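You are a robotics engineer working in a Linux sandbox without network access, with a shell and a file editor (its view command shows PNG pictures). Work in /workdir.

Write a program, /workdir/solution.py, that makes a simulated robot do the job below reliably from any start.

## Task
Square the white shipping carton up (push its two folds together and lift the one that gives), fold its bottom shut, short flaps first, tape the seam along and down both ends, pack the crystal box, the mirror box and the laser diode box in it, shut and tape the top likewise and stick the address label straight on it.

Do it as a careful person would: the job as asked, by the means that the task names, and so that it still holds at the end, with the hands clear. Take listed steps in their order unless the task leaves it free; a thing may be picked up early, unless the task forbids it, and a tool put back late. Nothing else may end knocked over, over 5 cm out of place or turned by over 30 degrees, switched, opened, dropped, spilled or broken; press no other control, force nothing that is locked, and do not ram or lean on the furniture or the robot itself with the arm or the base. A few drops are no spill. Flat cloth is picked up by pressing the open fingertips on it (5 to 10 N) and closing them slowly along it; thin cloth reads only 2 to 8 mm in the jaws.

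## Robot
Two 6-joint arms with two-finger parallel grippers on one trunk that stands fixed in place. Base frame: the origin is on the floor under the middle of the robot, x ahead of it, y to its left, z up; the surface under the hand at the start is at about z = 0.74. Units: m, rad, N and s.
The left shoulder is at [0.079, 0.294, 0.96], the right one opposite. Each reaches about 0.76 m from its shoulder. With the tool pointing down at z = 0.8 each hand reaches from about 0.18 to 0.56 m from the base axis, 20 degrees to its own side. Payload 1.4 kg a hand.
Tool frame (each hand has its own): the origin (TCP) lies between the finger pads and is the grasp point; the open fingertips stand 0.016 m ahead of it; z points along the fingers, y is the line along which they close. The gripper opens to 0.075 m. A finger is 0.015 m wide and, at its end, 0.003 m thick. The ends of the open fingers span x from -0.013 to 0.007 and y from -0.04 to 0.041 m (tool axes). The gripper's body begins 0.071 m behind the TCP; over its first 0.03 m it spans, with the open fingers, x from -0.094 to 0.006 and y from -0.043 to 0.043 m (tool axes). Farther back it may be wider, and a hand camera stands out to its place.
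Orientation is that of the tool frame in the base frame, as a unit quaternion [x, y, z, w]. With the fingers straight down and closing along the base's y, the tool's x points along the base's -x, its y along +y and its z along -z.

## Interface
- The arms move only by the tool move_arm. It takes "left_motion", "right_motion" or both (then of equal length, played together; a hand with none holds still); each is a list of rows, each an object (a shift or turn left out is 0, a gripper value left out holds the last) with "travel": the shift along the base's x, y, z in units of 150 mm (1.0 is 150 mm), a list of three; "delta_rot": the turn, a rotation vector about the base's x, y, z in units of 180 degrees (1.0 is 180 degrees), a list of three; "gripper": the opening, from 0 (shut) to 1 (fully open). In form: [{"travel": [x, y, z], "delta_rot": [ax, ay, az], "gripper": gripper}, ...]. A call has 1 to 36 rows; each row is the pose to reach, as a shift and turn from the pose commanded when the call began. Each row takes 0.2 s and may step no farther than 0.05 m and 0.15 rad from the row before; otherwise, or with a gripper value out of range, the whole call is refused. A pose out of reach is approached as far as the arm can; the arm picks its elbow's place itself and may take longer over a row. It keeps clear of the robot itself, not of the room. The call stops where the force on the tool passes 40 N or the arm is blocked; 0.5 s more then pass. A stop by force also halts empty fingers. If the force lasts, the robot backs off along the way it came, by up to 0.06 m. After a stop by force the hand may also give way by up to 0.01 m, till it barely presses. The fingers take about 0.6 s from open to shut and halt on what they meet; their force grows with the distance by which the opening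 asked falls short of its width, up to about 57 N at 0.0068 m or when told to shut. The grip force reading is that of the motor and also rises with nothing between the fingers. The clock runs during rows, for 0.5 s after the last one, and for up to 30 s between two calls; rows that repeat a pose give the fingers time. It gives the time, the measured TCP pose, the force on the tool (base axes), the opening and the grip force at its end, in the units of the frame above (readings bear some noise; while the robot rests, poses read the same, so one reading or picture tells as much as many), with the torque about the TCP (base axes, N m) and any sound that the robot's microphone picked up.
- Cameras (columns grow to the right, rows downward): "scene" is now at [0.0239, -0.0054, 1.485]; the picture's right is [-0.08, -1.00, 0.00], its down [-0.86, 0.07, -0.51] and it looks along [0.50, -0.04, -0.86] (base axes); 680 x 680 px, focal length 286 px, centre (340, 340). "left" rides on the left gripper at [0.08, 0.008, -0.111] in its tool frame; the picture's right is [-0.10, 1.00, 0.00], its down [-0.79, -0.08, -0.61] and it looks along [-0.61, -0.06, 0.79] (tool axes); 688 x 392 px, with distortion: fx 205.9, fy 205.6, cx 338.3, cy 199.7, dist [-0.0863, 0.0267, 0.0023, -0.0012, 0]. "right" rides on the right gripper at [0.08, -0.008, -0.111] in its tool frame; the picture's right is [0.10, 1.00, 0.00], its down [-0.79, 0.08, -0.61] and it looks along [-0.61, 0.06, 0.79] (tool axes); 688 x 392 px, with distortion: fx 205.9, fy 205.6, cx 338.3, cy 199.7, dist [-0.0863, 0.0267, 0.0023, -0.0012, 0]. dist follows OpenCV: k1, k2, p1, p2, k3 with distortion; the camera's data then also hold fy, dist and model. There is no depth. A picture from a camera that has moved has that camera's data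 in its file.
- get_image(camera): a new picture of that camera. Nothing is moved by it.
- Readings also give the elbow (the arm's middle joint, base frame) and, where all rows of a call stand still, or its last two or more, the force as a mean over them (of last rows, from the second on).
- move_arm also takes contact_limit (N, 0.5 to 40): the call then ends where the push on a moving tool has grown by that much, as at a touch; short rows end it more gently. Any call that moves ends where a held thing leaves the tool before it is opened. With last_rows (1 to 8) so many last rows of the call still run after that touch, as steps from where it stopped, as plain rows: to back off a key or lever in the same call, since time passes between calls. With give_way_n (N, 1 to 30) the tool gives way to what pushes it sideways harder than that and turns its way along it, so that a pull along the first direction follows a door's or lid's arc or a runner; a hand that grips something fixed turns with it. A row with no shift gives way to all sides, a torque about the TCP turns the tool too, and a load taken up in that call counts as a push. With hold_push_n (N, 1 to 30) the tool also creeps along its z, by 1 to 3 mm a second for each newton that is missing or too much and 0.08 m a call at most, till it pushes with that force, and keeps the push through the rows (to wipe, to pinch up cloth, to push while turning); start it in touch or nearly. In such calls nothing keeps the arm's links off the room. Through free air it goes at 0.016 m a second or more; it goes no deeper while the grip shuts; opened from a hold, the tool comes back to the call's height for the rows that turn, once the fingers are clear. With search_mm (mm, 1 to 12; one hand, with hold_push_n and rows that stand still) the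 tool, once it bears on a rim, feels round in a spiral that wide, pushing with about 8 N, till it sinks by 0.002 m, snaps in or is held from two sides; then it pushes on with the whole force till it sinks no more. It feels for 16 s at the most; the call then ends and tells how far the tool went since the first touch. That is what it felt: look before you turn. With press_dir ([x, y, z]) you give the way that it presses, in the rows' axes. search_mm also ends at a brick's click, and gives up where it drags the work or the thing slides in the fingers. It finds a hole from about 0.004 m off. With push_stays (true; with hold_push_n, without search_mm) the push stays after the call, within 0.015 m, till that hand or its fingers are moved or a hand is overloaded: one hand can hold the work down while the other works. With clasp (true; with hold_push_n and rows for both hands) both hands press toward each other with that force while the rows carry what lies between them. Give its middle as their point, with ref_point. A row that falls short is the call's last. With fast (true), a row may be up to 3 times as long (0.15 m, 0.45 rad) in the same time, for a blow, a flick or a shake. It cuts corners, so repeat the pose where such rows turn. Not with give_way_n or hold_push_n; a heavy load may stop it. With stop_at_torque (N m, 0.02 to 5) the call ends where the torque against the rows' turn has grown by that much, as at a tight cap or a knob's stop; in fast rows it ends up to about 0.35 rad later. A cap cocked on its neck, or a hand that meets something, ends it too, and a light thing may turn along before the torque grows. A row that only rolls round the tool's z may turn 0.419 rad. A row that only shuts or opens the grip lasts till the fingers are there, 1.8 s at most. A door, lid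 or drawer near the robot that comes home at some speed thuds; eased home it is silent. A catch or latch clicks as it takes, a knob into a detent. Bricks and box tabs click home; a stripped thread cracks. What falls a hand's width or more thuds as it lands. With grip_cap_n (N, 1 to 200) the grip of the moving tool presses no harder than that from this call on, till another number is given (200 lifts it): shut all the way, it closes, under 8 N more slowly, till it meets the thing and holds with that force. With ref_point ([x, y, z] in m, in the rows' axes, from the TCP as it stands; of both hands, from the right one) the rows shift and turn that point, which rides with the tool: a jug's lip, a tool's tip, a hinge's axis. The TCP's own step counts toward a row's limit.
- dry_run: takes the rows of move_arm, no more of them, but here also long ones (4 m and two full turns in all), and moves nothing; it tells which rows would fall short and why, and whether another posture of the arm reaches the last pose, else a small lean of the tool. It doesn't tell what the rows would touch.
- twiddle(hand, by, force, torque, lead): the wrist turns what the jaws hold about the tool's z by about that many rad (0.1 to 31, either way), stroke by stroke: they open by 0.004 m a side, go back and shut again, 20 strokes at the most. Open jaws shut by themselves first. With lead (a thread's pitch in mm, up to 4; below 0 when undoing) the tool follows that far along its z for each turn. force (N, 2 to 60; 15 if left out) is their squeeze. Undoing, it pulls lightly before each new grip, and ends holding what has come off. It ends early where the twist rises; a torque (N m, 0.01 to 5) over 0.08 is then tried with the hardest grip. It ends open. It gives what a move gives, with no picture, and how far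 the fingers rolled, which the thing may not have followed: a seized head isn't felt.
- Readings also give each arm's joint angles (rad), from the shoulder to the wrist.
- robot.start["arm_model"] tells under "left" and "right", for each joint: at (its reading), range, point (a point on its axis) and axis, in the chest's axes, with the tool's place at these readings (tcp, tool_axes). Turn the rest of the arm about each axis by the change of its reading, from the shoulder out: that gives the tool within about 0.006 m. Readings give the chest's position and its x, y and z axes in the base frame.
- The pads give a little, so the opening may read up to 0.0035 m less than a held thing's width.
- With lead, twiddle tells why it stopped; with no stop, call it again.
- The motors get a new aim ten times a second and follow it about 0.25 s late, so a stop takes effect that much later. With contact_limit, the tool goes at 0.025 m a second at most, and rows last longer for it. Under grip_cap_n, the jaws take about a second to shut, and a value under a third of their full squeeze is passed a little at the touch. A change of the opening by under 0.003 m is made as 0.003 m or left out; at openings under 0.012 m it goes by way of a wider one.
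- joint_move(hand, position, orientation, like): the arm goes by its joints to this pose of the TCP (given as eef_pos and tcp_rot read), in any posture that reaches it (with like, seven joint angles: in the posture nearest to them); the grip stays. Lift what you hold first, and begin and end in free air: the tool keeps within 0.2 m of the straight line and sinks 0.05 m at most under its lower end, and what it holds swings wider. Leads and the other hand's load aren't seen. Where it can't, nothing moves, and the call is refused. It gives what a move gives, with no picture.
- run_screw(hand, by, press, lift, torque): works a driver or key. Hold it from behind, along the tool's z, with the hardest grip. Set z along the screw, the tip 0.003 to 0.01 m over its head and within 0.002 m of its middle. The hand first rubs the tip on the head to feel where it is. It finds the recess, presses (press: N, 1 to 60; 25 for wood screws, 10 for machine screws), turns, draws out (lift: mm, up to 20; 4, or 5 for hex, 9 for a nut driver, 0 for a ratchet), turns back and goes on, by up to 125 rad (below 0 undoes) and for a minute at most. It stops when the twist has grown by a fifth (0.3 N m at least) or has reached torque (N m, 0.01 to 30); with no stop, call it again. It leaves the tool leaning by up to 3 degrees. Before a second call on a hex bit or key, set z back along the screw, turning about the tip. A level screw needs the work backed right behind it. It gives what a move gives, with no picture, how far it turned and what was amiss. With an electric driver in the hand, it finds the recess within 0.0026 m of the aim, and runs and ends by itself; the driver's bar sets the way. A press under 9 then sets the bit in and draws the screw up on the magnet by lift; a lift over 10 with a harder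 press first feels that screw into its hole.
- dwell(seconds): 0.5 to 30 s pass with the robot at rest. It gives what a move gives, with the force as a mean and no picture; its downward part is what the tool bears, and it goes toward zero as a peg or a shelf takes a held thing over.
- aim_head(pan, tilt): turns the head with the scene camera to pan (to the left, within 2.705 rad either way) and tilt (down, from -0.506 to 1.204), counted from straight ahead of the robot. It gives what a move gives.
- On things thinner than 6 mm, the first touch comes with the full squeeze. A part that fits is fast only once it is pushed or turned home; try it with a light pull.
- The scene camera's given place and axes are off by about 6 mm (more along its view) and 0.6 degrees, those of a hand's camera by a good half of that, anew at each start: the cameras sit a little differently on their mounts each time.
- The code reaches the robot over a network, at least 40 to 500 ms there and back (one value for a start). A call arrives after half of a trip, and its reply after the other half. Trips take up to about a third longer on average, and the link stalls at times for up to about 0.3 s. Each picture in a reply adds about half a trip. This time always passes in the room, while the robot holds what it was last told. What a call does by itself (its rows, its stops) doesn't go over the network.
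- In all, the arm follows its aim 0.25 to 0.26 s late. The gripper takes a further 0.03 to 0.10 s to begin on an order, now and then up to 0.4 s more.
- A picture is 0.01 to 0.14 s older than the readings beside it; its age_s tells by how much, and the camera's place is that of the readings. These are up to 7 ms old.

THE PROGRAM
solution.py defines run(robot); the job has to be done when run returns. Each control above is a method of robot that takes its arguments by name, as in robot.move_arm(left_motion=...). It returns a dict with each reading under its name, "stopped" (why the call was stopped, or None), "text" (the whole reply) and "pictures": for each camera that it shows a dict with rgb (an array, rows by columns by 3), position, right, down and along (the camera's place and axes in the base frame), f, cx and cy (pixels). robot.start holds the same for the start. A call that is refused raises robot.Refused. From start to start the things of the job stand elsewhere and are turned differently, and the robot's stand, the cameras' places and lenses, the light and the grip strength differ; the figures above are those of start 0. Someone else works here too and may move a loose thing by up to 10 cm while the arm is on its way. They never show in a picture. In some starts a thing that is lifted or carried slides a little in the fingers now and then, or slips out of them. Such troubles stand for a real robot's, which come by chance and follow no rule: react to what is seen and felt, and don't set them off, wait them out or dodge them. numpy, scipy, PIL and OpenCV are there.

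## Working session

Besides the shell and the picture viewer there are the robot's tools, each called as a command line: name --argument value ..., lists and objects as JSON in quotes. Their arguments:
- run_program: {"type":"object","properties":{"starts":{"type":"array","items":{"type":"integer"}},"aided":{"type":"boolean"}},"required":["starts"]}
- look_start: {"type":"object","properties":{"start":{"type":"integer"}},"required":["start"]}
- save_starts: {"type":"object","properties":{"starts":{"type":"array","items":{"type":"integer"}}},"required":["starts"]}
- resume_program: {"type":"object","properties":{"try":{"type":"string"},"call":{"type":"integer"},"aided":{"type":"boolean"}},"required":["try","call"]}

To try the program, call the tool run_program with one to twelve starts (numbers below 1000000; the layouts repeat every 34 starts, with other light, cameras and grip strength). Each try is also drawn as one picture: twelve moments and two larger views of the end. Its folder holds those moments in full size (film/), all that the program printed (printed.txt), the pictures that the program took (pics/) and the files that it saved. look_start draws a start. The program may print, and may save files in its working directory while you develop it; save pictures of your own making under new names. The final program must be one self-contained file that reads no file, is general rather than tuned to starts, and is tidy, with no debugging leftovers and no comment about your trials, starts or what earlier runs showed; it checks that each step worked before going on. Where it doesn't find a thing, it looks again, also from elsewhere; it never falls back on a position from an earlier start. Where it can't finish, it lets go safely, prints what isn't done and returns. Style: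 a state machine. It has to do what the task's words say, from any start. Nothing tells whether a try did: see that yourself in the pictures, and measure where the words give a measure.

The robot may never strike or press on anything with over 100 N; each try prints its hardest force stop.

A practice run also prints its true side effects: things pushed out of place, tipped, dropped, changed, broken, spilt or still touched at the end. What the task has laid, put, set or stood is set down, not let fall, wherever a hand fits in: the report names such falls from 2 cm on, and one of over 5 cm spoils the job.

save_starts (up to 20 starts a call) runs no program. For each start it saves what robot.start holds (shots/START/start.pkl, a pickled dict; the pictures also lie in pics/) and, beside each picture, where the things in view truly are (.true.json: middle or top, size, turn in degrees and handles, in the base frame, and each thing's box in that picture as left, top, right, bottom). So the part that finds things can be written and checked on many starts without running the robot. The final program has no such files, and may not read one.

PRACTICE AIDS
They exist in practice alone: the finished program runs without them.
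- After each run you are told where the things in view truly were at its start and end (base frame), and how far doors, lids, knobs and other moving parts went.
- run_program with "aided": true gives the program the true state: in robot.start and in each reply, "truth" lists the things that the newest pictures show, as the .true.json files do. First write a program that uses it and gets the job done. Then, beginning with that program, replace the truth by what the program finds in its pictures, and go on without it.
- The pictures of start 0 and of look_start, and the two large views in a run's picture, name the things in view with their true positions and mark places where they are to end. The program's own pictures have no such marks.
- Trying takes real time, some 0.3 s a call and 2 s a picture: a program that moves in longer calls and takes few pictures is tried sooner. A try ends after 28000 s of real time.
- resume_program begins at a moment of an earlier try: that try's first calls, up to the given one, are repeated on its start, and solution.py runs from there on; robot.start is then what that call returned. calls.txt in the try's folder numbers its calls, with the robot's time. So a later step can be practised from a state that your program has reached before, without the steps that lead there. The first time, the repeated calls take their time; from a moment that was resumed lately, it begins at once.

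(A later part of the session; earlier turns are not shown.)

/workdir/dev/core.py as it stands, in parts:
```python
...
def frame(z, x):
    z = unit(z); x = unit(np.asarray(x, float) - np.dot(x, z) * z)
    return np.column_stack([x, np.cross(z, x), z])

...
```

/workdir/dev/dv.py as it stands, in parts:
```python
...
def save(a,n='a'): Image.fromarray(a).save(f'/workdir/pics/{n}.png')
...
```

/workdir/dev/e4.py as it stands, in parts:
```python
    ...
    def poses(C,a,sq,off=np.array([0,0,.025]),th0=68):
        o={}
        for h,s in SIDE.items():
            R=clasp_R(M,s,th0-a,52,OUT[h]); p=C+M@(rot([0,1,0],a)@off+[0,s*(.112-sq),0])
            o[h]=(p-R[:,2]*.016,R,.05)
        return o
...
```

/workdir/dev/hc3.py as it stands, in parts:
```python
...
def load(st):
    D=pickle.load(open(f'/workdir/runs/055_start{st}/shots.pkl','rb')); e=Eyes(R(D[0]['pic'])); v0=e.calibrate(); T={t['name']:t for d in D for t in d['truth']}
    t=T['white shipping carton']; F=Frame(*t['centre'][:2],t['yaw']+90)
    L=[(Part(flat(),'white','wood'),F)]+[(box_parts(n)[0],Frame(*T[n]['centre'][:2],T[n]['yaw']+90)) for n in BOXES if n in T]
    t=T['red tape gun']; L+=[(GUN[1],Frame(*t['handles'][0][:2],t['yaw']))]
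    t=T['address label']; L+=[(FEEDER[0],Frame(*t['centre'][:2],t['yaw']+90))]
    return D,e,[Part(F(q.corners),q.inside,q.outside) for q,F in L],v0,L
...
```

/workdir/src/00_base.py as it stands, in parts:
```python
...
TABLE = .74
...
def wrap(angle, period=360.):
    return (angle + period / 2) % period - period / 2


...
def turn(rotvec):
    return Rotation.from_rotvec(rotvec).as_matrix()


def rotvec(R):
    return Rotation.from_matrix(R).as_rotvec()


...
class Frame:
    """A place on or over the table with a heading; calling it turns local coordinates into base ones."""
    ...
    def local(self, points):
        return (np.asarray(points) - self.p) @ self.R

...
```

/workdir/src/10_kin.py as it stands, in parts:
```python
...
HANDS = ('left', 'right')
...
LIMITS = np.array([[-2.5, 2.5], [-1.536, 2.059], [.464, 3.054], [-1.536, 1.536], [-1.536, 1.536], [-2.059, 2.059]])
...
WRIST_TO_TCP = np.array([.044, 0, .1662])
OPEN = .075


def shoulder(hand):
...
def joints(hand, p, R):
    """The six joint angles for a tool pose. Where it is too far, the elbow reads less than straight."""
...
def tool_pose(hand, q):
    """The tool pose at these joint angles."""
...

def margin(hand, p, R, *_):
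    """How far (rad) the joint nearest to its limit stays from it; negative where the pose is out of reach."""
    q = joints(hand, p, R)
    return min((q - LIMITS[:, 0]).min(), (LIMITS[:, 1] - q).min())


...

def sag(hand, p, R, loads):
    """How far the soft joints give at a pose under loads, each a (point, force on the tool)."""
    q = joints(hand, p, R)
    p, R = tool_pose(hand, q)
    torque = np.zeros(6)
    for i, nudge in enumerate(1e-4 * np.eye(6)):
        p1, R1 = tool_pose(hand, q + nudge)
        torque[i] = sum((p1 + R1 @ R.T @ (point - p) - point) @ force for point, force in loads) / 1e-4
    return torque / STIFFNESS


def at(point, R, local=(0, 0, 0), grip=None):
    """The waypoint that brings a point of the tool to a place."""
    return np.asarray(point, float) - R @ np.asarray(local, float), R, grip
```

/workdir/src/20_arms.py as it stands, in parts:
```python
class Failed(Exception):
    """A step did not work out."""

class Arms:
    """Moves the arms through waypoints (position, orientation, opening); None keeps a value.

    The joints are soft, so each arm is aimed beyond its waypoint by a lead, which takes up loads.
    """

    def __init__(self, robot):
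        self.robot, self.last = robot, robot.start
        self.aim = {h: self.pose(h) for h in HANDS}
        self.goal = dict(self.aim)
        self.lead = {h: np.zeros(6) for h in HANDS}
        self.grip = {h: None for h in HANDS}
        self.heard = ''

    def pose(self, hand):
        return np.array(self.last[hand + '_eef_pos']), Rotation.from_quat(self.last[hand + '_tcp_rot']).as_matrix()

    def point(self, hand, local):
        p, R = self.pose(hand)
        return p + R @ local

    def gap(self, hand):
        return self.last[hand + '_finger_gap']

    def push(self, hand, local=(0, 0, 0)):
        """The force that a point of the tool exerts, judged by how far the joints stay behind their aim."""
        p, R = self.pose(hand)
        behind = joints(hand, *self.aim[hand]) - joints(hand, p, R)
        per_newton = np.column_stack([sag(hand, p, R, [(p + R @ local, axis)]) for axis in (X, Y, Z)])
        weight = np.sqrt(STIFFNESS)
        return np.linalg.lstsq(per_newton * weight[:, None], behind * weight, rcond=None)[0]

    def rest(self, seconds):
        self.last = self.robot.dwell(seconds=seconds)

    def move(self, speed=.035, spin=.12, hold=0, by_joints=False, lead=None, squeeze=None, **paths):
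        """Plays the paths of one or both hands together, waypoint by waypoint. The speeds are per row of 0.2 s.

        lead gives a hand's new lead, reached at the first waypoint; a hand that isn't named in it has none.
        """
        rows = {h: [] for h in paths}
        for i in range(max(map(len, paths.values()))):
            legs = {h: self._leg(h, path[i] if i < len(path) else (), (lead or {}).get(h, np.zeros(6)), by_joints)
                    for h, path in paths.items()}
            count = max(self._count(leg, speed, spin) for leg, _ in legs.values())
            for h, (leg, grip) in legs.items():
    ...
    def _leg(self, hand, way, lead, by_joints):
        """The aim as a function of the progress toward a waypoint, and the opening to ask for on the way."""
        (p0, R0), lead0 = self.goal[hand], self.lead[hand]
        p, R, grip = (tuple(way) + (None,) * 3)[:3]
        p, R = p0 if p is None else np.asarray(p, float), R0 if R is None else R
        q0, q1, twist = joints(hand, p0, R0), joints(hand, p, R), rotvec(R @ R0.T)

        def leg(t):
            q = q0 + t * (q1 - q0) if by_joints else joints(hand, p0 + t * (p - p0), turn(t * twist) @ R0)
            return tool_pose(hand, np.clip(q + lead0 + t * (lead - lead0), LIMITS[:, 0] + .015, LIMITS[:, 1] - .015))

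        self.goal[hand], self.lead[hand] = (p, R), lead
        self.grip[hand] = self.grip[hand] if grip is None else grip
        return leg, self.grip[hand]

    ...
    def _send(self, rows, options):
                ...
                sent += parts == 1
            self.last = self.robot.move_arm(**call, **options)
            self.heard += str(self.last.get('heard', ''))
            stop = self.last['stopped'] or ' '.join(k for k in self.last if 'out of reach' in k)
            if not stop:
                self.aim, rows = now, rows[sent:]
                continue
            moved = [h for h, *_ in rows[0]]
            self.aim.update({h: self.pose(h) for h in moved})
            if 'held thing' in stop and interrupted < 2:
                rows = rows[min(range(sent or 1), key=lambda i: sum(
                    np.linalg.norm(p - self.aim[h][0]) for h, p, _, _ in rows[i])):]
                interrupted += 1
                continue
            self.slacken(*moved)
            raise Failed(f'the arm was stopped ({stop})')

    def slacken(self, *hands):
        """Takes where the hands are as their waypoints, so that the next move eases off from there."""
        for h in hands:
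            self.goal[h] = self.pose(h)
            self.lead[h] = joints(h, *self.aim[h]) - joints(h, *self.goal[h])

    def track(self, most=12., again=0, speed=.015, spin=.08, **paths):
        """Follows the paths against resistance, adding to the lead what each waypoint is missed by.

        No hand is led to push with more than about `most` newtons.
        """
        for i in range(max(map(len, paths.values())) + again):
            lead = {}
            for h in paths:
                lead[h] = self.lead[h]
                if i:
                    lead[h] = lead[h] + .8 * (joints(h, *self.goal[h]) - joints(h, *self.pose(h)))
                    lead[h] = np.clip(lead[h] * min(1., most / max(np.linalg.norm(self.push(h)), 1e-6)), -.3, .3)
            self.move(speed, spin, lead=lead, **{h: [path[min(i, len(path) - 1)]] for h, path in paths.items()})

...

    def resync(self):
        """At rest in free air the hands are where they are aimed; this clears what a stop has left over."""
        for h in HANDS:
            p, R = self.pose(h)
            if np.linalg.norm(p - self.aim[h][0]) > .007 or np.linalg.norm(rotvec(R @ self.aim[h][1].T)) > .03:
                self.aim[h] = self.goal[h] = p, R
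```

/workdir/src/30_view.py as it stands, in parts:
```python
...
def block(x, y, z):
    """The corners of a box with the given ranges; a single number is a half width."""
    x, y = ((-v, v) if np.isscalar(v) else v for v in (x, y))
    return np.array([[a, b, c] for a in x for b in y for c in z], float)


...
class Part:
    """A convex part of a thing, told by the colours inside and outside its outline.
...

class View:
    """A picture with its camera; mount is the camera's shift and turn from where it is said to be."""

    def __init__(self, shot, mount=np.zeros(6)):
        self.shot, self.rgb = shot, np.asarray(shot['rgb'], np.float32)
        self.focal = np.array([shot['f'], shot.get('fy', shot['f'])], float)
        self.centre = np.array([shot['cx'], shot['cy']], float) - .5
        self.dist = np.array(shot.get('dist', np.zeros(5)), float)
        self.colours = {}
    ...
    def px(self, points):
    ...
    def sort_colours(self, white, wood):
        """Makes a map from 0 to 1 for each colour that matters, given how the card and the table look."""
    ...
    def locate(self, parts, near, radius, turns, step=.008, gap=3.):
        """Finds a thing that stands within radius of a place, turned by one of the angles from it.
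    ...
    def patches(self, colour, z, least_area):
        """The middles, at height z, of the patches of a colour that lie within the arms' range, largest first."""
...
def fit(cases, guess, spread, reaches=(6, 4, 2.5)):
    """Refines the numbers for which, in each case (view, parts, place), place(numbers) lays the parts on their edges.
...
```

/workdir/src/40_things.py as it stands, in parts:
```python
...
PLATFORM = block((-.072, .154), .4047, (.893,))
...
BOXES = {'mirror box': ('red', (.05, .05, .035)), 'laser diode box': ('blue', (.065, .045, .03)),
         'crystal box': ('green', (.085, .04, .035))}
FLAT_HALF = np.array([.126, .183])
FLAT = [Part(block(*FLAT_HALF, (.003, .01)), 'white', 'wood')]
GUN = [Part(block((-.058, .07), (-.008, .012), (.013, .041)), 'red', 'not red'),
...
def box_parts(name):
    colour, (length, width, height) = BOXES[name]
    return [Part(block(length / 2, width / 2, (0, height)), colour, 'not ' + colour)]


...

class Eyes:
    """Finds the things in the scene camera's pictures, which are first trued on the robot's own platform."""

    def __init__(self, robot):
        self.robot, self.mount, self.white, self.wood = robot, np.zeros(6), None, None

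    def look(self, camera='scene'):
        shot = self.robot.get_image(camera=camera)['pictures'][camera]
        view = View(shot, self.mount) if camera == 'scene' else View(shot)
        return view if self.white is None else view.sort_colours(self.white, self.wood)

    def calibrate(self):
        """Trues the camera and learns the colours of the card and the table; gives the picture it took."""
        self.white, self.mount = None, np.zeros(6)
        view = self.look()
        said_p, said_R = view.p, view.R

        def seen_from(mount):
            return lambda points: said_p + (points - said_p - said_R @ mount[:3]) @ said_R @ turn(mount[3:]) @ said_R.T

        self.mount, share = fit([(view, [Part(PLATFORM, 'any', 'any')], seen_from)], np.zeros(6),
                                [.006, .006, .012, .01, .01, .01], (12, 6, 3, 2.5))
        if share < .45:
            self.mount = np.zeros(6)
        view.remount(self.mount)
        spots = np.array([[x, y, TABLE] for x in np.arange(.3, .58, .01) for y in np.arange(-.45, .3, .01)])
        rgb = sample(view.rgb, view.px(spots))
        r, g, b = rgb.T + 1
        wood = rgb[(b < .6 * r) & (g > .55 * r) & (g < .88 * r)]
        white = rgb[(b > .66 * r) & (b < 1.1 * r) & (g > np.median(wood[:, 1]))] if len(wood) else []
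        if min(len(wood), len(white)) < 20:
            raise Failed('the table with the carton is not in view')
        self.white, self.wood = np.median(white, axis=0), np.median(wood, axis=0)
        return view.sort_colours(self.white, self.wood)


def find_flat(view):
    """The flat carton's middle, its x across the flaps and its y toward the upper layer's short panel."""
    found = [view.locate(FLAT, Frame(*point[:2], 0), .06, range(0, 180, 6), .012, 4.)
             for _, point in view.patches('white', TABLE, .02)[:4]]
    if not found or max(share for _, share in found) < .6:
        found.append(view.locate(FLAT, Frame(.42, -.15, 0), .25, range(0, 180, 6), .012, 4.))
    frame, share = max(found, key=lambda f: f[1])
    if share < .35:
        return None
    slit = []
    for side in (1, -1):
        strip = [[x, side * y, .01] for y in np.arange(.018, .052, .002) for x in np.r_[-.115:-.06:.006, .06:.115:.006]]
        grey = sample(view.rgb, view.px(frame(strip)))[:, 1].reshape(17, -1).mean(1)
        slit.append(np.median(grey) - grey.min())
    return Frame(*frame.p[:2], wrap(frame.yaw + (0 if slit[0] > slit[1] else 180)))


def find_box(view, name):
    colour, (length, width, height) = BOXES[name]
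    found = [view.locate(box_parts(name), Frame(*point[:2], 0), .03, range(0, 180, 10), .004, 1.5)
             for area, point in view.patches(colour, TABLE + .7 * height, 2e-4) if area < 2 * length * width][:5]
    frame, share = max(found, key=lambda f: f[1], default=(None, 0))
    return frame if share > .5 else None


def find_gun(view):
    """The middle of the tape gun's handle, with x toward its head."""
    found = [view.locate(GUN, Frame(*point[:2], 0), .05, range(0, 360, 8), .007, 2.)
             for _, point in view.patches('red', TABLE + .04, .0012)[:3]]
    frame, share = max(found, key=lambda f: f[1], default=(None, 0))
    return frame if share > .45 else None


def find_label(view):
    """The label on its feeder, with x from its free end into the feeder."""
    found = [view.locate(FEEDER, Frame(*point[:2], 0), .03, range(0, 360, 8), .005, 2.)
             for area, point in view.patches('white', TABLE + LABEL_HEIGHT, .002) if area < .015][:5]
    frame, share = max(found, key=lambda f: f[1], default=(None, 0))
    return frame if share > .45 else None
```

```bash
cd /workdir; python3 - <<'P'
s=open('src/10_kin.py').read()
old=s[s.index("def margin("):s.index("def sag(")]
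s=s.replace(old,'')
s=s.replace("OPEN = .075\n","OPEN = .075\nTIP = np.array([0, 0, .016])\n")
s=s.replace('''def at(point, R, local=(0, 0, 0), grip=None):''','''def at(point, R, grip=None, local=TIP):''')
open('src/10_kin.py','w').write(s)

s=open('src/20_arms.py').read()
a=s.index('class Arms:'); b=s.index('    def point(')
s=s[:a]+'''class Arms:
    """Moves the arms through waypoints (position, orientation, opening); None keeps a value.

    Waypoints are true poses: error holds how far each arm's joints and foot are from their readings.
    The joints are soft, so each arm is aimed beyond its waypoint by a lead, which takes up loads.
    """

    def __init__(self, robot):
        self.robot, self.last = robot, robot.start
        self.error = {h: np.zeros(9) for h in HANDS}
        self.aim = {h: self.reading(h) for h in HANDS}
        self.goal = dict(self.aim)
        self.lead = {h: np.zeros(6) for h in HANDS}
        self.grip = {h: None for h in HANDS}
        self.heard = ''

    def reading(self, hand):
        return np.array(self.last[hand + '_eef_pos']), Rotation.from_quat(self.last[hand + '_tcp_rot']).as_matrix()

    def pose(self, hand, error=None):
        error = self.error[hand] if error is None else error
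        p, R = tool_pose(hand, joints(hand, *self.reading(hand)) + error[:6])
        return p + error[6:], R

    def angles(self, hand, p, R, *_):
        """What the joints read at a true pose."""
        return joints(hand, p - self.error[hand][6:], R) - self.error[hand][:6]

    def margin(self, hand, path):
        """How far (rad) the joints stay from their limits along a path; negative where it is out of reach."""
        q = np.array([self.angles(hand, *way) for way in path])
        return min((q - LIMITS[:, 0]).min(), (LIMITS[:, 1] - q).min())

    def easiest(self, hand, paths, enough=.12):
        """The first of the paths that the arm can follow with ease, or else the one that comes nearest to that."""
        return max(paths, key=lambda path: min(self.margin(hand, path), enough))

'''+s[b:]
s=s.replace("behind = joints(hand, *self.aim[hand]) - joints(hand, p, R)","behind = joints(hand, *self.aim[hand]) - joints(hand, *self.reading(hand))")
s=s.replace("q0, q1, twist = joints(hand, p0, R0), joints(hand, p, R), rotvec(R @ R0.T)","q0, q1, twist = self.angles(hand, p0, R0), self.angles(hand, p, R), rotvec(R @ R0.T)")
s=s.replace("else joints(hand, p0 + t * (p - p0), turn(t * twist) @ R0)","else self.angles(hand, p0 + t * (p - p0), turn(t * twist) @ R0)")
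s=s.replace("self.aim.update({h: self.pose(h) for h in moved})","self.aim.update({h: self.reading(h) for h in moved})")
s=s.replace("self.lead[h] = joints(h, *self.aim[h]) - joints(h, *self.goal[h])","self.lead[h] = joints(h, *self.aim[h]) - joints(h, *self.reading(h))")
s=s.replace(".8 * (joints(h, *self.goal[h]) - joints(h, *self.pose(h)))",".8 * (self.angles(h, *self.goal[h]) - joints(h, *self.reading(h)))")
a=s.index('    def resync')
s=s[:a]+'''    def resync(self):
        """At rest in free air the hands are where they are aimed; this clears what a stop has left over."""
        for h in HANDS:
            p, R = self.reading(h)
            if np.linalg.norm(p - self.aim[h][0]) > .008 or np.linalg.norm(rotvec(R @ self.aim[h][1].T)) > .035:
                self.aim[h] = p, R
                self.slacken(h)
'''
open('src/20_arms.py','w').write(s)

s=open('src/30_view.py').read()
a=s.index('class View:'); b=s.index('    def px(')
s=s[:a]+'''def camera_pose(shot, mount):
    """The place and axes of a camera that is shifted and turned by mount from where it is said to be."""
    R = Rotation.from_matrix(np.column_stack([shot[k] for k in ('right', 'down', 'along')])).as_matrix()
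    return np.array(shot['position']) + R @ mount[:3], R @ turn(mount[3:])


class View:
    """A picture with its camera."""

    def __init__(self, shot, p, R):
        self.shot, self.rgb, self.p, self.R = shot, np.asarray(shot['rgb'], np.float32), p, R
        self.focal = np.array([shot['f'], shot.get('fy', shot['f'])], float)
        self.centre = np.array([shot['cx'], shot['cy']], float) - .5
        self.dist = np.array(shot.get('dist', np.zeros(5)), float)
        self.colours = {}

    def as_from(self, p, R):
        """Moves points so that they show in this view as they would from another place and axes."""
        return lambda points: self.p + (points - p) @ R @ self.R.T

'''+s[b:]
open('src/30_view.py','w').write(s)

s=open('src/40_things.py').read()
s=s.replace('''FLAT_HALF = np.array([.126, .183])
FLAT = [Part(block(*FLAT_HALF, (.003, .01)), 'white', 'wood')]''','''FLAT_HALF, FLAT_SHIFT = np.array([.1268, .1833]), .0745
FLAT = [Part(block(*FLAT_HALF, (.0075,)) - block(0, FLAT_HALF[1], (0,))[:, 1:2] * .016 * Z, 'white', 'wood')]
FINGERS = [np.array([[.005, -.001, .016], [.005, .0025, .016], [-.035, 0, -.02], [.006, .0095, -.02]]) * [1, side, 1]
           + side * OPEN / 2 * Y for side in (1, -1)]''')
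a=s.index('class Eyes:'); b=s.index("        spots = np.array")
s=s[:a]+'''class Eyes:
    """Takes pictures. The scene camera is trued on the robot's own platform, and the hands on what that camera sees."""

    def __init__(self, robot, arms):
        self.robot, self.arms, self.white, self.wood = robot, arms, None, None
        self.mount = {camera: np.zeros(6) for camera in ('scene', *HANDS)}

    def look(self, camera='scene'):
        shot = self.robot.get_image(camera=camera)['pictures'][camera]
        p, R = camera_pose(shot, self.mount[camera])
        if camera in HANDS:
            p, R = carry(p, R, self.arms.reading(camera), self.arms.pose(camera))
        view = View(shot, p, R)
        return view if self.white is None else view.sort_colours(self.white, self.wood)

    def true_hand(self, hand, lookouts, landmarks):
        """Finds the arm's error and its camera's mount from how the landmarks and the fingers look from several poses."""
        cases = []
        for way in lookouts:
            self.arms.move(by_joints=True, hold=1, **{hand: [(*way, OPEN)]})
            view, (p, R) = self.look(hand), self.arms.reading(hand)

            def room(v, view=view, said=(p, R), q=joints(hand, p, R)):
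                place, axes = tool_pose(hand, q + v[:6])
                return view.as_from(*carry(*camera_pose(view.shot, v[9:]), said, (place + v[6:9], axes)))

            cases += [(view, landmarks, room), (view, [Part(p + finger @ R.T, 'dark', 'not dark') for finger in FINGERS],
                                                lambda v, view=view: view.as_from(*camera_pose(view.shot, v[9:])))]
        values, share = fit(cases, np.zeros(15), np.repeat([.015, .07, .015, .004, .005], 3), (30, 18, 12, 8, 5, 3, 2.5))
        if share < .22:
            raise Failed(f"the {hand} hand's pictures don't agree with the scene camera's")
        self.arms.error[hand], self.mount[hand] = values[:9], values[9:]
        self.arms.slacken(hand)

    def true_scene(self):
        """Finds the scene camera's mount and learns the colours of the card and the table; gives the picture it took."""
        self.white = None
        view = self.look()
        mount, share = fit([(view, [Part(PLATFORM, 'any', 'any')], lambda v: view.as_from(*camera_pose(view.shot, v)))],
                           np.zeros(6), [.006, .006, .012, .01, .01, .01], (12, 6, 3, 2.5))
        if share > .45:
            self.mount['scene'], view = mount, View(view.shot, *camera_pose(view.shot, mount))
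'''+s[b:]
s=s.replace('''class Eyes:''','''def carry(p, R, old, new):
    """Where a pose gets to that rides with a tool from its old pose to a new one."""
    return new[0] + new[1] @ old[1].T @ (p - old[0]), new[1] @ old[1].T @ R


class Eyes:''')
s=s.replace('''    return Frame(*frame.p[:2], wrap(frame.yaw + (0 if slit[0] > slit[1] else 180)))''','''    guess = [*frame.p[:2], wrap(frame.yaw + (0 if slit[0] > slit[1] else 180))]
    return Frame(*fit([(view, FLAT, lambda v: Frame(*v))], guess, [.03, .03, 15], (3, 2.5))[0])''')
s=s.replace('''def find_box(view, name):
    colour, (length, width, height) = BOXES[name]
    found = [view.locate(box_parts(name), Frame(*point[:2], 0), .03, range(0, 180, 10), .004, 1.5)
             for area, point in view.patches(colour, TABLE + .7 * height, 2e-4) if area < 2 * length * width][:5]''','''def find_box(view, name, gun):
    colour, (length, width, height) = BOXES[name]
    found = [view.locate(box_parts(name), Frame(*point[:2], 0), .03, range(0, 180, 10), .004, 1.5)
             for area, point in view.patches(colour, TABLE + .7 * height, 2e-4)
             if area < 2 * length * width and np.linalg.norm(gun.local(point) * [.45, 1, 0] - [.025, .01, 0]) > .06][:5]''')
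open('src/40_things.py','w').write(s)
P
cat > dev/vt.py <<'P'
import glob,pickle,time,sys
for f in sorted(glob.glob('/workdir/src/[0-4]*.py')): exec(open(f).read())
from PIL import Image, ImageDraw
np.set_printoptions(suppress=True,linewidth=200)
class R:
    def __init__(s,p): s.p=p
    def get_image(s,camera): return {'pictures':{camera:s.p}}
def cmp(F,x,y,a,per=360): return 'None' if F is None else f'{(F.p[0]-x)*1e3:3.0f} {(F.p[1]-y)*1e3:3.0f} {wrap(F.yaw-a,per):4.1f}'
def test(pic,T,tag):
    t0=time.time(); e=Eyes(R(pic),None); v=e.true_scene(); o=[tag]; g=find_gun(v)
    if 'white shipping carton' in T:
        t=T['white shipping carton']; F=Frame(*t['centre'][:2],t['yaw']+90); o.append('C '+cmp(find_flat(v),*F(0,-FLAT_SHIFT)[:2],F.yaw))
    for n in BOXES:
        if n in T: o.append(n[0]+' '+cmp(find_box(v,n,g or Frame(0,-1,0)),*T[n]['centre'][:2],T[n]['yaw']+90,90 if 'mirr' in n else 180))
    if 'red tape gun' in T: t=T['red tape gun']; o.append('G '+cmp(g,*t['handles'][0][:2],t['yaw']))
    if 'address label' in T: t=T['address label']; o.append('L '+cmp(find_label(v),*t['centre'][:2],t['yaw']+90))
    print(' | '.join(o),f'{time.time()-t0:.1f}s'); return v
if __name__=='__main__':
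    W=Image.new('RGB',(1600,900))
    for i in range(12):
        D=pickle.load(open(f'/workdir/runs/054_start{i}/shots.pkl','rb')); v=test(D[0]['pic'],{t['name']:t for d in D for t in d['truth']},str(i))
        g=cv2.GaussianBlur(v.rgb,(0,0),1.2); grad=np.linalg.norm(cv2.morphologyEx(np.log(g+8),cv2.MORPH_GRADIENT,np.ones((3,3))),axis=2)
        c=v.colours; im=c['wood'][...,None]*np.array([0,120,0])+c['bare'][...,None]*np.array([0,120,120])+(grad>.15)[...,None]*np.array([255,0,0])
        W.paste(Image.fromarray(im.clip(0,255).astype('uint8')).crop((130,150,580,487)).resize((400,300)),((i%4)*400,(i//4)*300))
    W.save('/workdir/pics/a.png')
P
cd dev; python3 vt.py
```

```text
0 | C  -2   1  0.3 | m  -0   1 -2.9 | l  -0   1  0.8 | c  -1   1  0.9 | G  -1   2 -1.2 | L   1   1 -0.1 0.9s
1 | C  -2   1  0.7 | m  -2  -1 -4.1 | l  -3   1  0.9 | c  -1  -1 -1.1 | G  -1   2 -0.6 | L  -2  -0  0.1 0.8s
2 | C  -3   3  1.0 | m  -3   1 -1.8 | l  -1   1 -0.3 | c  -3   0  2.2 | G   1   2 -0.1 | L  -3   1  0.3 1.0s
3 | C  -2   1  1.0 | m  -4   0  4.5 | l  -3  -2  3.2 | c  -3  -1  1.7 | G  -2   2 -0.6 | L  -3  -1  0.1 0.9s
4 | C  -1   1  0.9 | m  -2   1 -1.2 | l  -2  -1  0.6 | c  -1   0  0.3 | G  -2   3 -0.2 | L  -1  -0  1.0 0.9s
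5 | C  -3   1  0.5 | m  -4   1  0.5 | l  -3  -1  0.0 | c  -2   0 -0.0 | G  -2   2 -0.3 | L  -3  -0  0.3 0.9s
6 | C  -3   1  0.4 | m  -2   0  2.5 | l  -1  -0  0.9 | c  -3  -2  1.2 | G  -2   1 -1.0 | L  -2  -1  0.3 1.0s
7 | C  -1   1  0.2 | m  -2  -1  1.8 | l  -3  -2 -0.1 | c  -2   0  0.8 | G  -1   1 -1.0 | L  -1  -0  0.1 0.8s
8 | C  -1   1  0.8 | m  -2  -1 -2.7 | l  -1  -2  0.2 | c  -3  -1  0.1 | G  -2   2 -1.1 | L  -1  -1 -0.4 0.8s
9 | C  -3   1  0.3 | m  -5  -3  1.1 | l  -2  -1  0.3 | c  -4  -0 -0.2 | G  -2   2 -0.7 | L  -3  -1  0.0 0.9s
10 | C  -1   1  0.7 | m  -2  -0  2.4 | l  -1   1  2.8 | c  -3  -2  0.1 | G  -1   1 -0.9 | L  -1   1  0.1 0.9s
11 | C  -3   1  0.1 | m  -3   0  0.3 | l  -1   0 -1.2 | c  -3  -2  0.3 | G  -1   1 -0.4 | L  -2  -1  0.4 1.0s
```

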